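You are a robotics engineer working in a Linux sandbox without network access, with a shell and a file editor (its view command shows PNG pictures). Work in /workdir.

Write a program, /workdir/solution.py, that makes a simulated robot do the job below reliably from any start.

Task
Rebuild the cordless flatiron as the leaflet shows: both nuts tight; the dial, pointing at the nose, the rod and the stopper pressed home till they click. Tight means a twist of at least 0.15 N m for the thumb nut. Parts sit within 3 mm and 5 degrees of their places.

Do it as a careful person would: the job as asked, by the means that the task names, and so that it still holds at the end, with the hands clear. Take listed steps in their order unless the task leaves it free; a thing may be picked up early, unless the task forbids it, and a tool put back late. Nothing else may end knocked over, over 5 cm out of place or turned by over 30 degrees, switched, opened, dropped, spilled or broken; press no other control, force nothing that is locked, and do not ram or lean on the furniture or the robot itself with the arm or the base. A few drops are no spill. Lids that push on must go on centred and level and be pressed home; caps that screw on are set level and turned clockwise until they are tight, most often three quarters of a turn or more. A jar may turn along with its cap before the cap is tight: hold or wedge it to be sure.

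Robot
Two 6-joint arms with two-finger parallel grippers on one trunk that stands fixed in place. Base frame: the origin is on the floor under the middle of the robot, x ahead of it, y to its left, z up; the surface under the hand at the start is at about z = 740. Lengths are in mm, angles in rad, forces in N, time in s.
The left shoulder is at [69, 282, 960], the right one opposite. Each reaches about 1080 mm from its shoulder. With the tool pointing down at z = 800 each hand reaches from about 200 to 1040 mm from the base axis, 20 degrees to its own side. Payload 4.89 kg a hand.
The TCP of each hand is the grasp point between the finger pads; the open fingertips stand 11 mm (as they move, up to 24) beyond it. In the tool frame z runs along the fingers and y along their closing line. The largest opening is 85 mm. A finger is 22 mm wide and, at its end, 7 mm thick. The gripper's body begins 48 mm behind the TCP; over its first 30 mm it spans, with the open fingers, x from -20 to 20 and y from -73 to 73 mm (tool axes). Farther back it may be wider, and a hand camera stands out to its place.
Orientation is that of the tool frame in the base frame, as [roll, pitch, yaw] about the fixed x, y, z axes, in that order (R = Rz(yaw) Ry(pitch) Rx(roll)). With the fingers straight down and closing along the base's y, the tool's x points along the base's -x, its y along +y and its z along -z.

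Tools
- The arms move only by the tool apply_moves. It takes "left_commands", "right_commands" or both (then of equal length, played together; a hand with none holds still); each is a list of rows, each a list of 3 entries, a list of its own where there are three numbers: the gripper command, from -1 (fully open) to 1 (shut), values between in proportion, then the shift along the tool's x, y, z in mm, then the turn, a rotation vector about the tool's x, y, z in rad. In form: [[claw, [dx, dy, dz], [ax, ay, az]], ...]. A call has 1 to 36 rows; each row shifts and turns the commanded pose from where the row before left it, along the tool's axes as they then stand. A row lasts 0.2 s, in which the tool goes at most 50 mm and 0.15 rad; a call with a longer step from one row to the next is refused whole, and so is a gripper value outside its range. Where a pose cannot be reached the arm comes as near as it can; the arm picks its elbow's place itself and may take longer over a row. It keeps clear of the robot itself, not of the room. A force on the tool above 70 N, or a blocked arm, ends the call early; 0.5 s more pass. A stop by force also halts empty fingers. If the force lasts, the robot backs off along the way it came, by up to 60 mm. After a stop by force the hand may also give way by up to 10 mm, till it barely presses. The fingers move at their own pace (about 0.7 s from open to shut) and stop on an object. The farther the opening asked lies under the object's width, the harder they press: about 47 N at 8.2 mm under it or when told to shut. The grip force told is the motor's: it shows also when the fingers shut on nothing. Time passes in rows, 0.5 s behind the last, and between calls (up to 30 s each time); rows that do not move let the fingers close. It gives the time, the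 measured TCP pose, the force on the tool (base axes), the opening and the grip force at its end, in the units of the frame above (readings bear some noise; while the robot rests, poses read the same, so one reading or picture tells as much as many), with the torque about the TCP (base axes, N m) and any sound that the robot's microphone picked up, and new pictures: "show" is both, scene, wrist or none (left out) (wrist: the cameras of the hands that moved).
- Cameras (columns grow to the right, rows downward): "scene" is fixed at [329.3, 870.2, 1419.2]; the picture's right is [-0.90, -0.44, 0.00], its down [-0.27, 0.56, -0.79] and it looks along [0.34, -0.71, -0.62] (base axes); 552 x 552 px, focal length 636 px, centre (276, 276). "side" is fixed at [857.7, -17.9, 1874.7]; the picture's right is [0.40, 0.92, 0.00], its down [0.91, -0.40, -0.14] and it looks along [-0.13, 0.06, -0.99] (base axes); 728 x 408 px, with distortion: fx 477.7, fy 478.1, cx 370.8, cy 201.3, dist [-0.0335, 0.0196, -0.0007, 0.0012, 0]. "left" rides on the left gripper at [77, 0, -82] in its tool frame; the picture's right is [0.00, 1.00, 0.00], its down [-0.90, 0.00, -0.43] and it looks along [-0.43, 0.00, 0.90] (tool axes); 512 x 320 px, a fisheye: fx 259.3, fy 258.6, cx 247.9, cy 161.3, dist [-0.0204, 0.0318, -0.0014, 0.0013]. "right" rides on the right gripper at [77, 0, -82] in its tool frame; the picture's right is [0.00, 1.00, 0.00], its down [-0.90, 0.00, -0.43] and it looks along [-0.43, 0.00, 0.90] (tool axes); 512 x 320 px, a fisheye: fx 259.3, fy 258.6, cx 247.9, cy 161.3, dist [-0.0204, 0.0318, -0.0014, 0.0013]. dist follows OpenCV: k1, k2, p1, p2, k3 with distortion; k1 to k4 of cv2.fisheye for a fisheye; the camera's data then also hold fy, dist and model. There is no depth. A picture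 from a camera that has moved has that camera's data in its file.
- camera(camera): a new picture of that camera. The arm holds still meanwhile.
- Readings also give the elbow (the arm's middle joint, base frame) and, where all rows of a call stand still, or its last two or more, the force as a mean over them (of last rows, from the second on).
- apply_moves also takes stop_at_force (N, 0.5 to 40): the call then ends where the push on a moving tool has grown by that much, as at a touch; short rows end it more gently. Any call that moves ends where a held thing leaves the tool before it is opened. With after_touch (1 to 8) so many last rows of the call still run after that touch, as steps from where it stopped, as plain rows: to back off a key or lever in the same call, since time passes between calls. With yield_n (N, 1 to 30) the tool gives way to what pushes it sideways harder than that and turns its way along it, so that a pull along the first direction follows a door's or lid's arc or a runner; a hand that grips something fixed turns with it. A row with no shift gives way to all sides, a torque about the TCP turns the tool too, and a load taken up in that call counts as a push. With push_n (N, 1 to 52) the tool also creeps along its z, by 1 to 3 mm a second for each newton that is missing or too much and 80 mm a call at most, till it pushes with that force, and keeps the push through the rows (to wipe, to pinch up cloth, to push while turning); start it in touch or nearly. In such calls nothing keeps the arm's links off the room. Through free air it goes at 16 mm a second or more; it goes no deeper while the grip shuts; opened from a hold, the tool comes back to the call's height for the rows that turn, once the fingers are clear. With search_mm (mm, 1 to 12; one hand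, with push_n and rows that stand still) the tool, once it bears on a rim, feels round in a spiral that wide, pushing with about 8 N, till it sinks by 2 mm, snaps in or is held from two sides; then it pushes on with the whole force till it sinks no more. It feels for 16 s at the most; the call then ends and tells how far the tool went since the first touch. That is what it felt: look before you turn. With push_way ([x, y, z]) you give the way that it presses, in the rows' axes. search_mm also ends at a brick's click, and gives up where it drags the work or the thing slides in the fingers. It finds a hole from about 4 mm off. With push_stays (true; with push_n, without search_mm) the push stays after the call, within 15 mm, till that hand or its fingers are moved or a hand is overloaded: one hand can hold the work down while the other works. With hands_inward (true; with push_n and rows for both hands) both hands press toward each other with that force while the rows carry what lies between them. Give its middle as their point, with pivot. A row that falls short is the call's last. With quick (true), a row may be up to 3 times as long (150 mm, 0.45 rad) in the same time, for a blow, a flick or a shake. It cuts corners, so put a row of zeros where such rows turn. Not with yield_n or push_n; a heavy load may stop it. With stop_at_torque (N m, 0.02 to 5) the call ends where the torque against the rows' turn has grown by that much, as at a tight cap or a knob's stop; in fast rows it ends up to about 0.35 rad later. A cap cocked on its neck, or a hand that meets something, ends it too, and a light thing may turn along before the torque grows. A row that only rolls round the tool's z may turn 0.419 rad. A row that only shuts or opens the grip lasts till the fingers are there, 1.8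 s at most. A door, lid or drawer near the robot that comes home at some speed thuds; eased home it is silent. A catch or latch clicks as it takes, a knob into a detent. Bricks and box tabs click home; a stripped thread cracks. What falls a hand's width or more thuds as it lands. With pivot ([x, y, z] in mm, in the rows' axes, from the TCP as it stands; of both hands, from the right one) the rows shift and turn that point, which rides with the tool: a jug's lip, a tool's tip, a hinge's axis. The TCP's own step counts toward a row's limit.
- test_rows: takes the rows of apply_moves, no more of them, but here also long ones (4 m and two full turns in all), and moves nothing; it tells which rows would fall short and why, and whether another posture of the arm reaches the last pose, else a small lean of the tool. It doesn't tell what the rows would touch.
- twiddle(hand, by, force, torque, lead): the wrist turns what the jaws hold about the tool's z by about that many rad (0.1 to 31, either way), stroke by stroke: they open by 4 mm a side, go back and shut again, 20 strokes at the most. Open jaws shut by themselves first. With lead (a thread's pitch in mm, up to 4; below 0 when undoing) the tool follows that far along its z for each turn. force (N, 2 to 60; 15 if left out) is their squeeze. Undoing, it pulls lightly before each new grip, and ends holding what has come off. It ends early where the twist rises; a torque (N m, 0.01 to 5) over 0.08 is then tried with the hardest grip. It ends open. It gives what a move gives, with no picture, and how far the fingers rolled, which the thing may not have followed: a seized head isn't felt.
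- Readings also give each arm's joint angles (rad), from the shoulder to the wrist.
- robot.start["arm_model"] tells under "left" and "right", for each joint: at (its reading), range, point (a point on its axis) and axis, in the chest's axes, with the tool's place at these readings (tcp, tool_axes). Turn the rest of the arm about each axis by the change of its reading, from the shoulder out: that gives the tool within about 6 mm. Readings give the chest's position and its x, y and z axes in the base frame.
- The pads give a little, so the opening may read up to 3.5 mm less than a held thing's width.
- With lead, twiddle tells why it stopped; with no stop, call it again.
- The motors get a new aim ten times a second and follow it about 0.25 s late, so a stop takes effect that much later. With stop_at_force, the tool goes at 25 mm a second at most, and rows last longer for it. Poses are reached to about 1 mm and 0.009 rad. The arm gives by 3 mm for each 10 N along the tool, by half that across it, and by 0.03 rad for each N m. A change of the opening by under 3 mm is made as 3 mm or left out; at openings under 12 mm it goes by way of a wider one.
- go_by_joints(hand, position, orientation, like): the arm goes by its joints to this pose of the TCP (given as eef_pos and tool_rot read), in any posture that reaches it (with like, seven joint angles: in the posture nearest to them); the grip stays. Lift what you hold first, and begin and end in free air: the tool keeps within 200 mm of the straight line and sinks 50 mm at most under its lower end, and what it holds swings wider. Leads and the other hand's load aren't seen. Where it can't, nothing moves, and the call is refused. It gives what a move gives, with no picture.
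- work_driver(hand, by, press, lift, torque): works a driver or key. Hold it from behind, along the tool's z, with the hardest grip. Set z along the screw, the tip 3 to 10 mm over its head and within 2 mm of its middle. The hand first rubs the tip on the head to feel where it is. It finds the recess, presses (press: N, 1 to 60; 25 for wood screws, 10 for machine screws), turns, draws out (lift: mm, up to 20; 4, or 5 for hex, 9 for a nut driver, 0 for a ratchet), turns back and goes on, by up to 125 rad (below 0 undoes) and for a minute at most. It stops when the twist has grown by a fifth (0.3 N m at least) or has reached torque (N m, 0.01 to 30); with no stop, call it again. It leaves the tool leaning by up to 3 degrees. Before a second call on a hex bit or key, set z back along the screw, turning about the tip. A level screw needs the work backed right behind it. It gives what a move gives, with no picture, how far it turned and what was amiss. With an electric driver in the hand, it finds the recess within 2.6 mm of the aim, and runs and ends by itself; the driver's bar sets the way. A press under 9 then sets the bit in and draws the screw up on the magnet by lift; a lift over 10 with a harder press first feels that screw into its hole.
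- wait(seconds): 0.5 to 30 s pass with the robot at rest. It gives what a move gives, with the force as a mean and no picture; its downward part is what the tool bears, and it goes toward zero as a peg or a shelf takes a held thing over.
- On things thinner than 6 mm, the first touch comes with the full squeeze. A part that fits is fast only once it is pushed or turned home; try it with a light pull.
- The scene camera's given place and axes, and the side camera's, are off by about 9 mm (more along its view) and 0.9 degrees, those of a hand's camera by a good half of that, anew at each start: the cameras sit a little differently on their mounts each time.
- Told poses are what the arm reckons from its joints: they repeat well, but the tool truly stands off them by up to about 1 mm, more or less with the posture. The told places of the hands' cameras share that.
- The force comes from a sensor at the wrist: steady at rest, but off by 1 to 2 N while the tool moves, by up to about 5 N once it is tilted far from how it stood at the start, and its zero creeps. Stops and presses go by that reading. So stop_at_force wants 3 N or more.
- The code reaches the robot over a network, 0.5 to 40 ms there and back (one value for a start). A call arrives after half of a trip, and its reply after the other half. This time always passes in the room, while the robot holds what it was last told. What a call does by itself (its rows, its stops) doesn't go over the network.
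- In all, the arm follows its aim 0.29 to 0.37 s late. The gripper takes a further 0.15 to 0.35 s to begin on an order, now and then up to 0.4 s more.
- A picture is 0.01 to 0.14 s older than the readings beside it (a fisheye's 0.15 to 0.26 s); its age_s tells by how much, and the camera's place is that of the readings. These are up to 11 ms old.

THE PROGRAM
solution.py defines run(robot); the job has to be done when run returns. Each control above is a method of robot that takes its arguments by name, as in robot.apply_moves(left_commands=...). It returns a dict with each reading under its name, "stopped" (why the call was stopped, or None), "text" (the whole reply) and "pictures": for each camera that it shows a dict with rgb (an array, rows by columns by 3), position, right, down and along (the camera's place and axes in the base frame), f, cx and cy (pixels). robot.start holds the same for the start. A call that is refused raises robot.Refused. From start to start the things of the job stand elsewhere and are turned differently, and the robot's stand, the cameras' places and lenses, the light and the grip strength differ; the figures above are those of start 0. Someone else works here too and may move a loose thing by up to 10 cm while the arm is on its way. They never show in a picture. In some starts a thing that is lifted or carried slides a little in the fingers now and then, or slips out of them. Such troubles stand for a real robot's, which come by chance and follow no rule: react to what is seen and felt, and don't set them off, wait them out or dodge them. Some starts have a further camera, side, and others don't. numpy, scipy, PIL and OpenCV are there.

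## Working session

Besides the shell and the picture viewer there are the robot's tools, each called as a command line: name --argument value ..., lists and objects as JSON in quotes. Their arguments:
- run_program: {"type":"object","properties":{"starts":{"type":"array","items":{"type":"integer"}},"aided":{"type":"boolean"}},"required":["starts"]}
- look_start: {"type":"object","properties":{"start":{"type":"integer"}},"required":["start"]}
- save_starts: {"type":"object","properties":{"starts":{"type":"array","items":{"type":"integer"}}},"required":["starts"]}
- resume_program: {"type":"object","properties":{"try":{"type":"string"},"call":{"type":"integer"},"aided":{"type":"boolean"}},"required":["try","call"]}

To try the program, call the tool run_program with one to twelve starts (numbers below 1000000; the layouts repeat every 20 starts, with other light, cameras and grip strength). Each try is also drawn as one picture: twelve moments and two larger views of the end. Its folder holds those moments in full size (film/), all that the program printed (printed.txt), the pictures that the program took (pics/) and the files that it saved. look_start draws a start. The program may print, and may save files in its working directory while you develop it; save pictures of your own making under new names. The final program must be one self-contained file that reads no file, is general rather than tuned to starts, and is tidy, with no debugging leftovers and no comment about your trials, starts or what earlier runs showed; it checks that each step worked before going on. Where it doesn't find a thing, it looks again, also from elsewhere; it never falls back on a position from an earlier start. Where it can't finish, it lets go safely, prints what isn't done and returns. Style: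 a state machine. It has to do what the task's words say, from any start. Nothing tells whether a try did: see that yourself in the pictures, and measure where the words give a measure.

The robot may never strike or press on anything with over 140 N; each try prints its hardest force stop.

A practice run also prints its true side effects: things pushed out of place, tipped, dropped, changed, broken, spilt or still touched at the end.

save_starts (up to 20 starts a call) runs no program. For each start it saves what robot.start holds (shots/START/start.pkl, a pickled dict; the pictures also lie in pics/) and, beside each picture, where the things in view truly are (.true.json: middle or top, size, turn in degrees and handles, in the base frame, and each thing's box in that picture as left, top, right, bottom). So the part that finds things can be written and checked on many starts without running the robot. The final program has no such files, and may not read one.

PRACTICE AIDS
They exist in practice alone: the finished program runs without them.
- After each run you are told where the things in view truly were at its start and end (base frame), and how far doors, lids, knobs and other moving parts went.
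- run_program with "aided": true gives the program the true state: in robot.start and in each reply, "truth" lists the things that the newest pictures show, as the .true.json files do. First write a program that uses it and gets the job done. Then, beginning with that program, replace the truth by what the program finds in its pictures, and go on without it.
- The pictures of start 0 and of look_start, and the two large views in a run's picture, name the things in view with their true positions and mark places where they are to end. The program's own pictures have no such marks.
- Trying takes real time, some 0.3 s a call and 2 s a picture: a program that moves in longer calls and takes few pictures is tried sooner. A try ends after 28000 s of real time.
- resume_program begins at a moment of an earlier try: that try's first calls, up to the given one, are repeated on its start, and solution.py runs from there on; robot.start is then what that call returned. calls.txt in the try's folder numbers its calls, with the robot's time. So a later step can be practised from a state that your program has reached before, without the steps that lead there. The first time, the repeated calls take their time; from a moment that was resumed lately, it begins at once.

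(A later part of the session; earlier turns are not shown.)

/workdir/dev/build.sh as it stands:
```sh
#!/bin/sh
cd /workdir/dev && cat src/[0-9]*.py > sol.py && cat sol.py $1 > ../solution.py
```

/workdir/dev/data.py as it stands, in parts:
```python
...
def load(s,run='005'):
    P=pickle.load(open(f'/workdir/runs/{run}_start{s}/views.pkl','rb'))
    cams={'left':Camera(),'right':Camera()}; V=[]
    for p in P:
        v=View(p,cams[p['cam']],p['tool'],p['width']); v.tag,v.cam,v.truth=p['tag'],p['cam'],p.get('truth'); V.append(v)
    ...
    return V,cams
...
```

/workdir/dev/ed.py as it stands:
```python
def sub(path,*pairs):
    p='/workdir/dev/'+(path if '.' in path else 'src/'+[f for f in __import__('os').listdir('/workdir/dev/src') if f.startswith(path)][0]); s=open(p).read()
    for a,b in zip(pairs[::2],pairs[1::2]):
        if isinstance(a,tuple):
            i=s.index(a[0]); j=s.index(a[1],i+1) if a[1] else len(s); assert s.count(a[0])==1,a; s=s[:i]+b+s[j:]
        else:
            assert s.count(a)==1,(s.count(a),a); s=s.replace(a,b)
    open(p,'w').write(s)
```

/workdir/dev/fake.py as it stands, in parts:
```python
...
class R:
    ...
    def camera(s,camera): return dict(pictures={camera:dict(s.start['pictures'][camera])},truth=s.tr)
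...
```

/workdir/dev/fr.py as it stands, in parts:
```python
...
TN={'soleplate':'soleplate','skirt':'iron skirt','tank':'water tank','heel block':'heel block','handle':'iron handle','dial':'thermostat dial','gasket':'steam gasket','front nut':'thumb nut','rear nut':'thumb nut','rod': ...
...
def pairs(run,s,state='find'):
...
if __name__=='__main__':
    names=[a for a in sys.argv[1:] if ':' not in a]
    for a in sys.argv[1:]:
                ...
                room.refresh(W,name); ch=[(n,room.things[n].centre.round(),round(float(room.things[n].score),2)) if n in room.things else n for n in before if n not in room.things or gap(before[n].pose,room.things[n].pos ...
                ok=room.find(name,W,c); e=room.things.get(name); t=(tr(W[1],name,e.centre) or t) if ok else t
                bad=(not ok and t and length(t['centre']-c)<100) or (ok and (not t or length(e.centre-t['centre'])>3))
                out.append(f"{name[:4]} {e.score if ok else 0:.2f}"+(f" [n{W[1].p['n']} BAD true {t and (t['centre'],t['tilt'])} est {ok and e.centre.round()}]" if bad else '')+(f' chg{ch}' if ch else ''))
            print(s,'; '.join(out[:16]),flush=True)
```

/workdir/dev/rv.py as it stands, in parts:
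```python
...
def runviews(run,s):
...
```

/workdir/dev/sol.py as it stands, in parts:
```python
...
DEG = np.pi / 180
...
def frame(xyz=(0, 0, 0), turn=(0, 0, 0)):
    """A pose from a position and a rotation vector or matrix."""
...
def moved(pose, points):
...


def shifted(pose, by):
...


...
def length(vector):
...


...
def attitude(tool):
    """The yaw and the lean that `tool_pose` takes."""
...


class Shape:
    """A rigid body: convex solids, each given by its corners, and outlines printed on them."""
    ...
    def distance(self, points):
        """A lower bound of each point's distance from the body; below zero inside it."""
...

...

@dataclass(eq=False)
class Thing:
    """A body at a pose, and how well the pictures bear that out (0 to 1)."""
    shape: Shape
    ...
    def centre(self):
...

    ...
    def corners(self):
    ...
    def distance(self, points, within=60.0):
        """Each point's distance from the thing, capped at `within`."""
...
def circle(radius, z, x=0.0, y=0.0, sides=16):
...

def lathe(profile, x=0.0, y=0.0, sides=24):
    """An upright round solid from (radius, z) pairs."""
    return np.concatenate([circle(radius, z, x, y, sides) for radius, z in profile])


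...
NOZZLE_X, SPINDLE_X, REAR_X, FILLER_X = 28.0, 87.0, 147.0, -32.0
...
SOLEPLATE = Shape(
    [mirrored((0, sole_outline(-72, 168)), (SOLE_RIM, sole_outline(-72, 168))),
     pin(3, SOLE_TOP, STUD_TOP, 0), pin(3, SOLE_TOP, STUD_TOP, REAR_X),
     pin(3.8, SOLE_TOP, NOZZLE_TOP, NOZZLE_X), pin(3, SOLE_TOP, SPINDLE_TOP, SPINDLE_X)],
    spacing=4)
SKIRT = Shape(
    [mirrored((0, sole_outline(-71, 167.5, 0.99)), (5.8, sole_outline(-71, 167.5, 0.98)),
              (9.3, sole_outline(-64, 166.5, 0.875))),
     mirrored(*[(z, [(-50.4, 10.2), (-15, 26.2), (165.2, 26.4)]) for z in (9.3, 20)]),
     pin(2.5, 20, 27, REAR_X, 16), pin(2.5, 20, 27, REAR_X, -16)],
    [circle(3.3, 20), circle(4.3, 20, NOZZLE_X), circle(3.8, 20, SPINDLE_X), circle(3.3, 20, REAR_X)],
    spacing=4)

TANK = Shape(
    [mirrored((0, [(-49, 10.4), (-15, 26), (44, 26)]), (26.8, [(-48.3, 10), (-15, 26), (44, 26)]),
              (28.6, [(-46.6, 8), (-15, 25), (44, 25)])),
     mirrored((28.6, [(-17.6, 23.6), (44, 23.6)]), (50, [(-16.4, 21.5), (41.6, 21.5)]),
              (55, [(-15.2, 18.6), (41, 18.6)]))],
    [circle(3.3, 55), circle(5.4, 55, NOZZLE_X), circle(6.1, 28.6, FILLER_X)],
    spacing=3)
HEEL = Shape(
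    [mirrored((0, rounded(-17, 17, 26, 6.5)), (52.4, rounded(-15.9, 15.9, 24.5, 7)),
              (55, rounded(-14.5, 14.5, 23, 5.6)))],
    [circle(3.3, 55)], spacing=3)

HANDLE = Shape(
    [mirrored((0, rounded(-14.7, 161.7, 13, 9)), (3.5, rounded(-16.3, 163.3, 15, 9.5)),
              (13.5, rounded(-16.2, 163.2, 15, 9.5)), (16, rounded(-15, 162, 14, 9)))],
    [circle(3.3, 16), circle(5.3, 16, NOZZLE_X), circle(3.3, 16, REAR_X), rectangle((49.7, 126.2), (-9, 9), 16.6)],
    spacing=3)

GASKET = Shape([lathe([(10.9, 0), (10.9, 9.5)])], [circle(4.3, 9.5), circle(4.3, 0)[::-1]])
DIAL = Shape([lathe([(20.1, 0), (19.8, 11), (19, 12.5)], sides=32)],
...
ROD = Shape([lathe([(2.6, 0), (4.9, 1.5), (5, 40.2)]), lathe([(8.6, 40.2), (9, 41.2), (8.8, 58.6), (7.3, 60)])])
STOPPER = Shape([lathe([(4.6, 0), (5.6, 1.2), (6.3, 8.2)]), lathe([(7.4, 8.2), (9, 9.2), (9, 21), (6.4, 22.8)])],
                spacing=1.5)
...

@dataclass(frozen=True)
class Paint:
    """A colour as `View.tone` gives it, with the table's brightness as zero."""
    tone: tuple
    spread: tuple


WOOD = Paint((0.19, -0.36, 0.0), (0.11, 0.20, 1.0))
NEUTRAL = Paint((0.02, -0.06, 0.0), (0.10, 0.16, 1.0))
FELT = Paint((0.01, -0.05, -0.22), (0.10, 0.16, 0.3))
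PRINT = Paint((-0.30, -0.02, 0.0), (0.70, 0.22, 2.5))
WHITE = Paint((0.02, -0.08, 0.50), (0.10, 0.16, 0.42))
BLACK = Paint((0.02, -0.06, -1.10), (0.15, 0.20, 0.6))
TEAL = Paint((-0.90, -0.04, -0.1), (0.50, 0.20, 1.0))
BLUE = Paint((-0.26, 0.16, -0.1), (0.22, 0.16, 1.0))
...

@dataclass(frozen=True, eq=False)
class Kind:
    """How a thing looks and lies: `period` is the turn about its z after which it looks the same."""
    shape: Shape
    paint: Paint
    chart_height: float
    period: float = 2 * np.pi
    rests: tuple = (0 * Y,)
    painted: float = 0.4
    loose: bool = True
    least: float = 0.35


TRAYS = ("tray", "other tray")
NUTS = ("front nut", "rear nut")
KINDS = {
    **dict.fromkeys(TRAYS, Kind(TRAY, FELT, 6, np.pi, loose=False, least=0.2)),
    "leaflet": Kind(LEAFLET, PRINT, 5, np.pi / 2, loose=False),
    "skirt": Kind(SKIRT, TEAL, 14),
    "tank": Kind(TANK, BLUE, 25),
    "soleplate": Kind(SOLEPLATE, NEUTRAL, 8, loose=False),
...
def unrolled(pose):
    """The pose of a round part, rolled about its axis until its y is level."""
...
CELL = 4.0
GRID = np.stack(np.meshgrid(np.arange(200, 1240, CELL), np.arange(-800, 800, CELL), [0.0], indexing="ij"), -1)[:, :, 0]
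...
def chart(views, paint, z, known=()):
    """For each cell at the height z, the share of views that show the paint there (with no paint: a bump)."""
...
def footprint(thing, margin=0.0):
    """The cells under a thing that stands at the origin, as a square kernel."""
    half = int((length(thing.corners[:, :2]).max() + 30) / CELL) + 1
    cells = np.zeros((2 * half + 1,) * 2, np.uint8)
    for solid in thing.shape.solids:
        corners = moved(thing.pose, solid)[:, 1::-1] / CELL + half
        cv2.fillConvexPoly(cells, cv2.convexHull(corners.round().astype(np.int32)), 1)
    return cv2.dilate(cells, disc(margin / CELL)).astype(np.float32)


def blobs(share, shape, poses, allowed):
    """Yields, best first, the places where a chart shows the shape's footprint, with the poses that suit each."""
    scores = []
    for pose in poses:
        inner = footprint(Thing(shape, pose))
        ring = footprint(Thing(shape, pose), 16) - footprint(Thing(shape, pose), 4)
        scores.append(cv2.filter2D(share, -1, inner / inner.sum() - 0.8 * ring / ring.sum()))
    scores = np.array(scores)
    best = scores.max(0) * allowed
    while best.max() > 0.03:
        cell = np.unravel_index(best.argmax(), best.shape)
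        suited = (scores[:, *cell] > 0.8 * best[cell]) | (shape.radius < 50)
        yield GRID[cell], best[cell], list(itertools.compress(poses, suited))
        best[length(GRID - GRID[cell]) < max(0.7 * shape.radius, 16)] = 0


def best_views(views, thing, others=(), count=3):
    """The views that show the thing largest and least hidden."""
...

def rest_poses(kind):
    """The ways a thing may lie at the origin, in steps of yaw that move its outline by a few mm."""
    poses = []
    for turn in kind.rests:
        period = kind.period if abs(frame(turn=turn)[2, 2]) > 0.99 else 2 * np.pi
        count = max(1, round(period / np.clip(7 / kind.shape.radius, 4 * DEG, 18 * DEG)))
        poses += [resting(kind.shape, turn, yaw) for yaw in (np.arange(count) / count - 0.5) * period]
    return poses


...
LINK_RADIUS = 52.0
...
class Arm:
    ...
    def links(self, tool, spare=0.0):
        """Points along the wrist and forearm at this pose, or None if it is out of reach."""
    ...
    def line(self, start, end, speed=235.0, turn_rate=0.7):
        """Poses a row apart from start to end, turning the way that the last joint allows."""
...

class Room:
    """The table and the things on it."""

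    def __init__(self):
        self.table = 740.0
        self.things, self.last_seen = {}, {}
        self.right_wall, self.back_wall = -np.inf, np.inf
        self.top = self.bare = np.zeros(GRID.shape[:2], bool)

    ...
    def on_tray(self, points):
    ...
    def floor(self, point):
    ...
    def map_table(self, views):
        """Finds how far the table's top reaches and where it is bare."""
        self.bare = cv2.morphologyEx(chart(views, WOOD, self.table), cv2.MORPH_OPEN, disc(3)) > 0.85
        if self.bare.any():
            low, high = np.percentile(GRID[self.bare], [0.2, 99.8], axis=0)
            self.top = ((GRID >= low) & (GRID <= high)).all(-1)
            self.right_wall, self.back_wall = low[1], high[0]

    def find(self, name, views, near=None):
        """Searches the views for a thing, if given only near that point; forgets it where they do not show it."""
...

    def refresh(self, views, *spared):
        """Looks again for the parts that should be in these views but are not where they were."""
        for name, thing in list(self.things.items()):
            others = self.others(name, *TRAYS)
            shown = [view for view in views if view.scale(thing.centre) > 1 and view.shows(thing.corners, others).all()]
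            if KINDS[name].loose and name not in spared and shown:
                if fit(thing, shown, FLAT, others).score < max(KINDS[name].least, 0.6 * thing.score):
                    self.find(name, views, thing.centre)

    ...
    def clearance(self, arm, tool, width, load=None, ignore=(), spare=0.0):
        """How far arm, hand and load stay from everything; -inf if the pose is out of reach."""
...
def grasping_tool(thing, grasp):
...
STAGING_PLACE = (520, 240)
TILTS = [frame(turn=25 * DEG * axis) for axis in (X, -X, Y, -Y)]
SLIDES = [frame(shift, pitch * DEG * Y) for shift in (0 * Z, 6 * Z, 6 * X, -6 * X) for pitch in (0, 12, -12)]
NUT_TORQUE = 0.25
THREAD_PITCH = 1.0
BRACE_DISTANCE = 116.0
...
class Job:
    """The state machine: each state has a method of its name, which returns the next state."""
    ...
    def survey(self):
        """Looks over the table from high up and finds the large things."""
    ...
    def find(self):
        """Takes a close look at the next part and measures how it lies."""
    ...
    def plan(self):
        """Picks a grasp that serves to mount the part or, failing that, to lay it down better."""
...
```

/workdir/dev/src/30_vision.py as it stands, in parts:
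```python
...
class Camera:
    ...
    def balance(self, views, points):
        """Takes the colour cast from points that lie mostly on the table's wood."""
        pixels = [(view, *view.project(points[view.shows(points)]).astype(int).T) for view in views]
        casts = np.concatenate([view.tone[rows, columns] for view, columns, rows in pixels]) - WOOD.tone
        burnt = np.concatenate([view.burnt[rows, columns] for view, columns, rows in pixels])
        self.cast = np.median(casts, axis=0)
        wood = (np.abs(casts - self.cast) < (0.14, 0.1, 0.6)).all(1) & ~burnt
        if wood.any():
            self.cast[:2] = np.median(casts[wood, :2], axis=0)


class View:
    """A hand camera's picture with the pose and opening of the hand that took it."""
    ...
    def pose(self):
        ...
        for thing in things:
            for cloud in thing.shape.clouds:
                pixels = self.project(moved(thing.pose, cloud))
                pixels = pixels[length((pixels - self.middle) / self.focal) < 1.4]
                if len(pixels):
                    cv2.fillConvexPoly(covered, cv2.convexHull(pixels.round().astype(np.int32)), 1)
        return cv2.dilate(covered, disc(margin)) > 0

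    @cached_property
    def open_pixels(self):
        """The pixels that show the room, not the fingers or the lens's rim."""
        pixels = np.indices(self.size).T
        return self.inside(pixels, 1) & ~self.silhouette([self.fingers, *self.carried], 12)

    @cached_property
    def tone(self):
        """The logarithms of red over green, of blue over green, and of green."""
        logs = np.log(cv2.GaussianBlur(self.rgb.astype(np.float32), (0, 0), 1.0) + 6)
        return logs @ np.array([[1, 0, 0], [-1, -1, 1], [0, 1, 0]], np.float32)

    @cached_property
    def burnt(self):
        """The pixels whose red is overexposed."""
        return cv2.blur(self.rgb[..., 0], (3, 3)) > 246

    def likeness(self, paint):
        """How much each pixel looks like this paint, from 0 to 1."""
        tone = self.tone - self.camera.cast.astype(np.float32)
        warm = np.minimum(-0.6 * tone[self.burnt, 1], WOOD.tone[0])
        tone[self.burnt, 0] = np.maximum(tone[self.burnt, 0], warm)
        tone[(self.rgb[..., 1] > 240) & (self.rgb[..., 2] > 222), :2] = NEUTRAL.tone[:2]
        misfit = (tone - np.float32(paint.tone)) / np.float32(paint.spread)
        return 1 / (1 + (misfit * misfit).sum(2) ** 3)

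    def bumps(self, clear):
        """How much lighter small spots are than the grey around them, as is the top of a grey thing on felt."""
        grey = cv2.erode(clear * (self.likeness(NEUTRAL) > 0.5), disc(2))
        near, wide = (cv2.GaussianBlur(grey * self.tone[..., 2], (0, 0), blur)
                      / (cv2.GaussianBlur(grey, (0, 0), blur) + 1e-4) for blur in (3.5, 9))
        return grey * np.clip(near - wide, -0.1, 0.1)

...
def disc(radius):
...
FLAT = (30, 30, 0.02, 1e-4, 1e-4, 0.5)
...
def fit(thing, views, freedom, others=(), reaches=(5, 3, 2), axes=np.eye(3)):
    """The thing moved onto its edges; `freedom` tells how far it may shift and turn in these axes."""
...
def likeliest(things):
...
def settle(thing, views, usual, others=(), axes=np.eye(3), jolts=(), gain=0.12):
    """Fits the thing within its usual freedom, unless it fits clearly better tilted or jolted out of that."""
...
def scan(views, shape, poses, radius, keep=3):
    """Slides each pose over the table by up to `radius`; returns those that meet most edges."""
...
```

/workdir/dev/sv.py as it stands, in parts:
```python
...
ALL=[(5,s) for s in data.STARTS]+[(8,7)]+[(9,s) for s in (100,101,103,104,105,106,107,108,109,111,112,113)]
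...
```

```bash
cd /workdir/dev; export OMP_NUM_THREADS=1 OPENBLAS_NUM_THREADS=1; grep -B3 '\[343\] t=' ../runs/009_start100/log.txt | cut -c1-200; grep -A3 '\[354\] t=' ../runs/009_start100/log.txt | cut -c1-200; python - <<'E'
from fr import *
class R: start=pickle.load(open('/workdir/shots/8/start.pkl','rb')); Refused=KeyError
for room,name,W in pairs(9,108):
    if name=='stopper': break
j=Job(R); j.room=room; room.find(name,W,room.things[name].centre); t=room.things[name]; t.pose=unrolled(t.pose)
a=j.arm; a.aim=W[1].tool; a.partner.aim=a.partner.rest; j.built=W[0].p['built']; j.to_do=['stopper','rod']; j.step.lies_plainly=True; print(j.plan(),j.step.grasp.pitch)
tool=grasping_tool(t,j.step.grasp); above=shifted(tool,(t.corners[:,2].max()-tool[2,3]+45)*Z)
print([round(room.clearance(a,shifted(above,h*Z),85),1) for h in range(0,200,25)],[round(room.clearance(a,shifted(a.aim,h*Z),85),1) for h in range(0,200,25)])
print(attitude(a.aim),attitude(above),a.aim[:3,3],above[:3,3])
for h in (0,100): print(np.round([room.clearance(a,p,85) for p in a.line(shifted(a.aim,h*Z),shifted(above,h*Z),90,.6)]))
print([ (n,round(float(x.distance(a.links(above),90).min()-LINK_RADIUS))) for n,x in room.things.items()])
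V=runviews(9,100)
for n,v in V.items():
    if 338<n<362: print(n,v.p['state'],[t['centre'] for t in v.p['truth'] if 'nut' in t['name']])
E
```

```text
  seated [-0.2  0.3 -1.3] r[ 0.  -0.3  1.5] 0.82 err [ 0.4  0.6 -1.3] true yaw 52.0 tilt 0
[339] t=677 cpu=36 FIND rear nut r
  found [ 827.2 -215.2  754. ] yaw 0.0 tilt 0.0 score 0.62 err [-0.8  0.8 -0. ] true yaw -78.0 tilt 0
[343] t=683 cpu=37 GRIP rear nut r
[354] t=697 cpu=37 FIND rear nut r
  found [ 905.8 -195.7  754. ] yaw -0.0 tilt 0.0 score 0.77 err [-0.2  0.3 -0. ] true yaw -74.0 tilt 0
[358] t=701 cpu=37 GRIP rear nut r
  plan MOUNT pitch 0 cost 0.0 yaw -0.0 lee 0
State.SET_DOWN -90
[30.0, 30.0, 30.0, 30.0, 30.0, 30.0, 30.0, 30.0] [np.float64(21.9), 30.0, 30.0, 30.0, 30.0, 30.0, 30.0, 30.0]
(np.float64(0.0005894682776932318), array([-0., -0.,  0.])) (np.float64(-1.6093544567104883), array([ 0.03, -0.  ,  0.  ])) [ 739.7 -304.9  790.7] [ 752.49 -308.5   809.47]
[23. 24. 25. 26. 26. 27. 29. 30. 30. 30. 30. 30. 30. 30.]
[30. 30. 30. 30. 30. 30. 30. 30. 30. 30. 30. 30. 30. 30.]
[('tray', 38), ('other tray', 38), ('leaflet', 38), ('rod', 38), ('soleplate', 38), ('stopper', 38)]
339 check [[541.0, 61.0, 849.0], [828.0, -216.0, 754.0]]
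341 find [[541.0, 61.0, 849.0], [828.0, -216.0, 754.0]]
343 find [[541.0, 61.0, 849.0], [828.0, -216.0, 754.0]]
345 grip [[541.0, 61.0, 849.0], [828.0, -216.0, 754.0]]
356 find [[541.0, 61.0, 849.0], [906.0, -196.0, 754.0]]
358 find [[541.0, 61.0, 849.0], [906.0, -196.0, 754.0]]
360 grip [[541.0, 61.0, 849.0], [906.0, -196.0, 754.0]]
```

```bash
cd /workdir/dev; export OMP_NUM_THREADS=1 OPENBLAS_NUM_THREADS=1; python - <<'E'
from ed import sub
sub('10','''def lathe(profile''','''def bore(radius, top, x=0.0):
    """Both mouths of a hole that runs from the underside to that height."""
    return [circle(radius, top, x), circle(radius, 0, x)[::-1]]


def lathe(profile''')
sub('20',
'''    [circle(3.3, 20), circle(4.3, 20, NOZZLE_X), circle(3.8, 20, SPINDLE_X), circle(3.3, 20, REAR_X)],
''','''    [*bore(3.3, 20), circle(4.3, 20, NOZZLE_X), circle(11.5, 0, NOZZLE_X)[::-1],
     *bore(3.8, 20, SPINDLE_X), *bore(3.3, 20, REAR_X)],
''',
'[circle(3.3, 55), circle(5.4, 55, NOZZLE_X), circle','[*bore(3.3, 55), *bore(5.4, 55, NOZZLE_X), circle',
'    [circle(3.3, 55)], spacing=3)','    [*bore(3.3, 55), circle(2.9, 0, 0, 16)[::-1], circle(2.9, 0, 0, -16)[::-1]], spacing=3)',
'[circle(3.3, 16), circle(5.3, 16, NOZZLE_X), circle(3.3, 16, REAR_X), rect','[*bore(3.3, 16), *bore(5.3, 16, NOZZLE_X), *bore(3.3, 16, REAR_X), rect',
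'[circle(4.3, 9.5), circle(4.3, 0)[::-1]]','bore(4.3, 9.5)',
('DIAL = ','ROD = '),'''POINTER = [(-18.4, 0, 12.7), (2.2, -7.4, 12.7), (2.2, 7.4, 12.7)]
DIAL = Shape([lathe([(20.1, 0), (19.8, 11), (19, 12.5)], sides=32)],
             [POINTER, circle(3.6, 0)[::-1]] * 4)  # the crisp marks outweigh the knurled rim
NUT = Shape([lathe([(10.5, 0), (11.4, 0.8), (11.6, 14.2), (9.4, 15.4), (4, 16)])], [circle(3.6, 0)[::-1]] * 2)
''',
('@dataclass(frozen=True)\nclass Paint','TEAL ='),'''@dataclass(frozen=True)
class Paint:
    """A colour as `View.colours` gives it, and how far it may stray."""
    colour: tuple
    spread: tuple


WOOD = Paint((0.19, -0.36, 0.0, 0.0), (0.11, 0.20, 1.0, 9))
NEUTRAL = Paint((0.02, -0.06, -0.1, 0.0), (0.10, 0.16, 1.0, 9))
FELT = Paint((0.01, -0.05, -0.28, 0.0), (0.10, 0.16, 0.3, 9))
PRINT = Paint((-0.30, -0.02, 0.0, 0.0), (0.70, 0.22, 2.5, 9))
WHITE = Paint((0.02, -0.08, 0.3, 0.65), (0.11, 0.17, 1.0, 0.45))
BLACK = Paint((0.02, -0.06, -1.2, -0.85), (0.15, 0.20, 1.1, 0.6))
''',
('TEAL =','\n\n@dataclass'),'''TEAL = Paint((-0.90, -0.04, -0.15, 0.0), (0.50, 0.20, 1.0, 9))
BLUE = Paint((-0.26, 0.16, -0.15, 0.0), (0.22, 0.16, 1.0, 9))
ORANGE = Paint((0.64, -0.80, -0.6, 0.0), (0.26, 0.50, 1.1, 9))
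YELLOW = Paint((0.23, -1.20, -0.2, 0.0), (0.16, 0.55, 1.0, 9))
''',
('    """How a thing looks and lies','\n\nTRAYS ='),'''    """How a thing looks and lies.

    `period` is the turn about its z after which it looks the same, `rests` are the turns with which
    it is usually found lying, `upsets` those that take a fall.
    """
    shape: Shape
    paint: Paint
    chart_height: float
    period: float = 2 * np.pi
    rests: tuple = (UPRIGHT,)
    upsets: tuple = ()
    painted: float = 0.4
    loose: bool = True
    least: float = 0.35
''',
'@dataclass(frozen=True, eq=False)\nclass Kind','''UPRIGHT, ON_END, UPSIDE_DOWN = 0 * Y, np.pi / 2 * Y, np.pi * Y
ON_LEFT, ON_RIGHT = np.pi / 2 * X, -np.pi / 2 * X


@dataclass(frozen=True, eq=False)\nclass Kind''',
('    "skirt": Kind','}\n'),'''    "skirt": Kind(SKIRT, TEAL, 14, upsets=(178 * DEG * Y,)),
    "tank": Kind(TANK, BLUE, 25, upsets=(ON_END, ON_LEFT, ON_RIGHT, UPSIDE_DOWN)),
    "soleplate": Kind(SOLEPLATE, NEUTRAL, 8, loose=False),
    "handle": Kind(HANDLE, WHITE, 18, upsets=(ON_LEFT, ON_RIGHT, UPSIDE_DOWN), painted=0.3),
    "heel block": Kind(HEEL, WHITE, 40, np.pi, upsets=(ON_END, ON_LEFT, UPSIDE_DOWN), painted=0.3),
    "gasket": Kind(GASKET, ORANGE, 10, 0.0, (UPRIGHT, ON_END)),
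    "rod": Kind(ROD, YELLOW, 13, 0.0, (84 * DEG * Y,), (UPSIDE_DOWN,)),
    **dict.fromkeys(NUTS, Kind(NUT, BLACK, 14, 0.0, upsets=(ON_END, UPSIDE_DOWN))),
    "dial": Kind(DIAL, WHITE, 16, upsets=(UPSIDE_DOWN,), painted=0.07),
    "stopper": Kind(STOPPER, NEUTRAL, 18, 0.0, (92 * DEG * Y, UPSIDE_DOWN, UPRIGHT), least=0.18),
''')
sub('30',
'for view, columns, rows in pixels]) - WOOD.tone','for view, columns, rows in pixels]) - WOOD.colour[:3]',
('    def likeness(self, paint):','    def bumps'),
'''    @cached_property
    def colours(self):
        """The tone without cast and overexposure, and fourthly how much lighter it is than the table nearby."""
        tone = self.tone - self.camera.cast.astype(np.float32)
        lightness = tone[..., 2] + 0.7 * tone[..., 1] + 0.35  # alike for wood and felt, and near zero
        table = (self.open_pixels & (np.abs(lightness) < 0.42)).astype(np.float32)
        nearby = cv2.GaussianBlur(table * lightness, (0, 0), 20) / (cv2.GaussianBlur(table, (0, 0), 20) + 0.02)
        warm = np.minimum(-0.6 * tone[self.burnt, 1], WOOD.colour[0])
        tone[self.burnt, 0] = np.maximum(tone[self.burnt, 0], warm)
        tone[(self.rgb[..., 1] > 240) & (self.rgb[..., 2] > 222), :2] = NEUTRAL.colour[:2]
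        return np.dstack([tone, lightness - nearby])

    def likeness(self, paint):
        """How much each pixel looks like this paint, from 0 to 1."""
        misfit = (self.colours - np.float32(paint.colour)) / np.float32(paint.spread)
        return 1 / (1 + (misfit * misfit).sum(2) ** 3)

''')
sub('35',
'.max() + 30) / CELL','.max() + 50) / CELL',
('        inner = footprint(Thing(shape, pose))','    scores = np.array(scores)'),
'''        inner, edge, near, far = (footprint(Thing(shape, pose), margin) for margin in (0, 4, 16, 48))
        zones = ((inner, 1.0), (near - edge, -0.8), (far - near, -0.5 * (shape.radius < 35)))
        scores.append(cv2.filter2D(share, -1, sum(weight * zone / zone.sum() for zone, weight in zones)))
''',
'def rest_poses(kind):','def rest_poses(kind, rests):','for turn in kind.rests:','for turn in rests:')
sub('50',
('        self.bare = cv2.morphologyEx','    def refresh'),
'''        wood = cv2.morphologyEx(chart(views, WOOD, self.table), cv2.MORPH_OPEN, disc(3))
        if wood.max() > 0.85:
            low, high = np.percentile(GRID[wood > 0.85], [0.2, 99.8], axis=0)
            self.top, self.bare = ((GRID >= low) & (GRID <= high)).all(-1), wood > 0.65
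            self.right_wall, self.back_wall = low[1], high[0]

    def traces(self, kind, views, known):
        """A chart of where the views show the colour of this kind of thing."""
        share = chart(views, kind.paint, self.table + kind.chart_height, known)
        if kind.loose and kind.paint is NEUTRAL:
            bumps = np.maximum(*[chart(views, None, self.table + height, known) for height in (21, 29)])
            share = np.where(self.on_tray(GRID), cv2.dilate(np.clip(bumps / 0.025 - 0.6, 0, 1), disc(1)), share)
        return share * cv2.erode(self.top.astype(np.uint8), disc(10 * kind.loose), borderValue=0)

    def guesses(self, name, views, rests, near=None):
        """Ways in which the views may show the thing; with `near`, only in that neighbourhood."""
        kind = KINDS[name]
        poses, known = rest_poses(kind, rests), self.others(name, *(TRAYS if kind.loose else ()))
        allowed = self.top & (near is None or length((GRID - near)[..., :2]) < 130)
        places = list(itertools.islice(blobs(self.traces(kind, views, known), kind.shape, poses, allowed), 5))
        if near is not None and not any(length((place - near)[:2]) < 8 and strength > 0.8 * kind.painted
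                                        for place, strength, _ in places):
            places.append((near * (1, 1, 0), 0.8 * kind.painted, poses))
        found = []
        for place, strength, suited in places:
            suited = [shifted(pose, place + self.floor(place) * Z) for pose in suited]
            chosen = best_views(views, Thing(kind.shape, suited[0]), known)
            chosen = [view for view in chosen if view.camera is chosen[0].camera]
            for guess in scan(chosen, kind.shape, suited, 11 + 0.13 * kind.shape.radius, 2 + len(rests)) if chosen else []:
                thing = fit(guess, chosen, FLAT, known)
                thing.score *= min(1.0, strength / kind.painted)
                found.append(thing)
        return sorted(found, key=lambda thing: -thing.score)

    def find(self, name, views, near=None, fallen=False):
        """Searches the views for a thing; forgets it where they do not show it."""
        kind = KINDS[name]
        found = self.guesses(name, views, kind.rests + kind.upsets * fallen, near)
        return self.note(name, [thing for thing in found if thing.score > kind.least * (0.7 if fallen else 1)])

    def measure(self, name, views, fallen=False):
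        """Finds in close-ups just how a thing lies, even if it is upset or leans on something."""
        kind, near, others = KINDS[name], self.things[name].centre, self.others(name)
        found = self.guesses(name, views, kind.rests, near)
        if kind.upsets and (fallen or not found or found[0].score < 0.5):
            found = self.guesses(name, views, kind.rests + kind.upsets, near)
        found = [thing for thing in found if length(thing.centre - found[0].centre) < kind.shape.radius]
        found = [settle(thing, views, FLAT, others, jolts=TILTS, gain=0.03 if self.propped(thing) else 0.15)
                 for thing in found[:1 if found and found[0].score > 0.6 else 4]]
        return self.note(name, [thing for thing in found if thing.score > kind.least + 0.1])

    def note(self, name, found):
        self.things.pop(name, None)
        if found:
            self.things[name] = likeliest(found)
            self.last_seen[name] = self.things[name].centre
        return bool(found)

    def propped(self, thing):
        """Whether the thing would reach into a tray if it lay like that."""
        return min(tray.distance(moved(thing.pose, thing.shape.skin)).min() for tray in self.trays) < -1.2

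''',
'class Room:','''TILTS = [frame(turn=25 * DEG * axis) for axis in (X, -X, Y, -Y)]


class Room:''')
sub('70','TILTS = [frame(turn=25 * DEG * axis) for axis in (X, -X, Y, -Y)]\n','')
sub('fr.py','ok=room.find(name,W,c)',"ok=room.measure(name,W,'F' in sys.argv)","names=[a for a in sys.argv[1:] if ':' not in a]","names=[a for a in sys.argv[1:] if ':' not in a and a!='F']",
"length(e.centre-t['centre'])>3))","length(e.centre-t['centre'])>3 or abs(np.arccos(np.clip(e.pose[2,2],-1,1))/DEG-t['tilt'])>6))","{ok and e.centre.round()}","{ok and (e.centre.round().tolist(),round(np.arccos(np.clip(e.pose[2,2],-1,1))/DEG))}")
E
sh build.sh dbg.py; time (python fr.py 9:100,103,104,106,107,101 > /tmp/a.txt & python fr.py 9:108,112,113,109,105 > /tmp/b.txt; wait); cat /tmp/a.txt /tmp/b.txt
```

```text
100 sole 0.64; gask 0.79; skir 0.75; dial 0.67; heel 0.75; tank 0.68; hand 0.70; fron 0.73; rear 0.68; rear 0.77; stop 0.43; stop 0.64; stop 0.58; rod 0.00; rod 0.00; rod 0.00
103 sole 0.73; gask 0.84; skir 0.70; dial 0.59; heel 0.78; tank 0.67; hand 0.79; fron 0.81; rear 0.77; rear 0.82; stop 0.45; stop 0.72; rod 0.80; rod 0.75
104 sole 0.62; gask 0.70; skir 0.77; dial 0.69; heel 0.74; tank 0.71; hand 0.72; fron 0.66
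106 sole 0.70; gask 0.85 chg[('rod', array([ 708., -382.,  754.]), 0.5)]; skir 0.68; dial 0.60; heel 0.82; tank 0.66; hand 0.79; hand 0.77; fron 0.74; rear 0.64; stop 0.46; stop 0.66; rod 0.82; rod 0.77
107 sole 0.71; gask 0.84; skir 0.78; dial 0.66; dial 0.55; heel 0.77; tank 0.76; hand 0.74; fron 0.68
101 sole 0.72; gask 0.73; gask 0.80; gask 0.83; gask 0.74; gask 0.61; gask 0.83; gask 0.80; gask 0.78; gask 0.83; gask 0.74; gask 0.76; gask 0.77
108 sole 0.71; gask 0.84 chg[('stopper', array([ 752., -304.,  755.]), 0.59)]; skir 0.74; skir 0.70; dial 0.71; heel 0.78; tank 0.66; hand 0.75; fron 0.75; rear 0.68 chg[('stopper', array([ 753., -304.,  755.]), 0.46)]; stop 0.53; stop 0.48; stop 0.50; rod 0.83
112 sole 0.63; gask 0.77; skir 0.75; skir 0.71; dial 0.60; heel 0.78; tank 0.68; hand 0.73; fron 0.76; rear 0.69; stop 0.57; stop 0.65; rod 0.82
113 sole 0.68; gask 0.86; skir 0.72; dial 0.66; heel 0.71; tank 0.69; hand 0.79; fron 0.79; fron 0.79; rear 0.66; stop 0.62; stop 0.72; rod 0.00; rod 0.00; rod 0.79; rod 0.79
109 sole 0.56; gask 0.75
105 sole 0.68; gask 0.79; skir 0.79; skir 0.77; skir 0.84; skir 0.85; skir 0.00; skir 0.75; skir 0.86; skir 0.78; skir 0.76; skir 0.85; skir 0.84
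real	1m27.359s
user	2m41.143s
sys	0m2.486s
```

```bash
cd /workdir/dev; export OMP_NUM_THREADS=1 OPENBLAS_NUM_THREADS=1; time (python fr.py F heel tank handle nut dial 9:100,103,104,106 > /tmp/a.txt & python fr.py F heel tank handle nut dial 9:108,112,113,107 > /tmp/b.txt; wait); cat /tmp/a.txt /tmp/b.txt; cat > sr.py <<'E'
# replays the survey finds
from fr import *
for run,s in ALL[int(sys.argv[1])::2]:
    V,ov,cams=survey(run,s); room=Room(); room.map_table(ov); out=[]
    T=[t for v in ov for t in v.truth]
    for name in KINDS:
        if name=='stopper': continue
        ok=room.find(name,ov); e=room.things.get(name)
        ts=[t for t in T if t['name']==TN.get(name) or (name in TRAYS and 'tray' in t['name']) or name==t['name']]
        if not ok: out.append('-'+name); continue
        d=min(length((e.centre-t['centre'])[:2]) for t in ts) if ts else 0
        if d>(45 if name=='leaflet' else 16): out.append(f'!{name} {d:.0f} {e.score:.2f}')
        elif e.score<KINDS[name].least+.1: out.append(f'{name} {e.score:.2f}')
    print(s,out,flush=True)
E
(python sr.py 0 > /tmp/a.txt & python sr.py 1 > /tmp/b.txt; wait); cat /tmp/a.txt /tmp/b.txt
```

```text
100 dial 0.67; heel 0.75; tank 0.68; hand 0.77 [n255 BAD true ([891.0, -202.0, 754.0], 0) est ([891.0, -203.0, 754.0], 180)]; fron 0.73; rear 0.68; rear 0.77
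103 dial 0.59; heel 0.78; tank 0.67; hand 0.79; fron 0.81; rear 0.77; rear 0.82
104 dial 0.69; heel 0.74; tank 0.71; hand 0.75 [n253 BAD true ([884.0, -237.0, 754.0], 0) est ([884.0, -237.0, 754.0], 180)]; fron 0.66
106 dial 0.60; heel 0.82; tank 0.66; hand 0.82 [n246 BAD true ([837.0, -228.0, 754.0], 0) est ([838.0, -228.0, 754.0], 180)]; hand 0.78 [n252 BAD true ([821.0, -202.0, 754.0], 0) est ([821.0, -202.0, 754.0], 180)]; fron 0.74; rear 0.64
108 dial 0.71; heel 0.78; tank 0.66; hand 0.75 [n253 BAD true ([930.0, -277.0, 754.0], 0) est ([930.0, -276.0, 754.0], 180)]; fron 0.75; rear 0.68 chg[('stopper', array([ 753., -304.,  755.]), 0.46)]
112 dial 0.60; heel 0.78; tank 0.68; hand 0.73; fron 0.76; rear 0.69
113 dial 0.66; heel 0.71; tank 0.69; hand 0.79; fron 0.79; fron 0.79; rear 0.66
107 dial 0.66; dial 0.55; heel 0.77; tank 0.76; hand 0.74; fron 0.68
0 []
2 []
4 []
8 []
10 ['tank 0.43']
16 ['tank 0.41']
7 []
101 ['skirt 0.44', 'tank 0.39', '!heel block 18 0.44']
104 ['tank 0.40', 'heel block 0.43']
106 []
108 ['tank 0.37', 'heel block 0.41', 'dial 0.42']
111 []
113 []
1 ['tank 0.41']
3 []
5 []
9 []
14 ['handle 0.39', 'dial 0.38']
18 []
100 ['!rod 1006 0.48']
103 []
105 []
107 []
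109 ['tank 0.44']
112 ['handle 0.40', 'dial 0.43']
real	0m59.891s
user	1m51.508s
sys	0m2.160s
```

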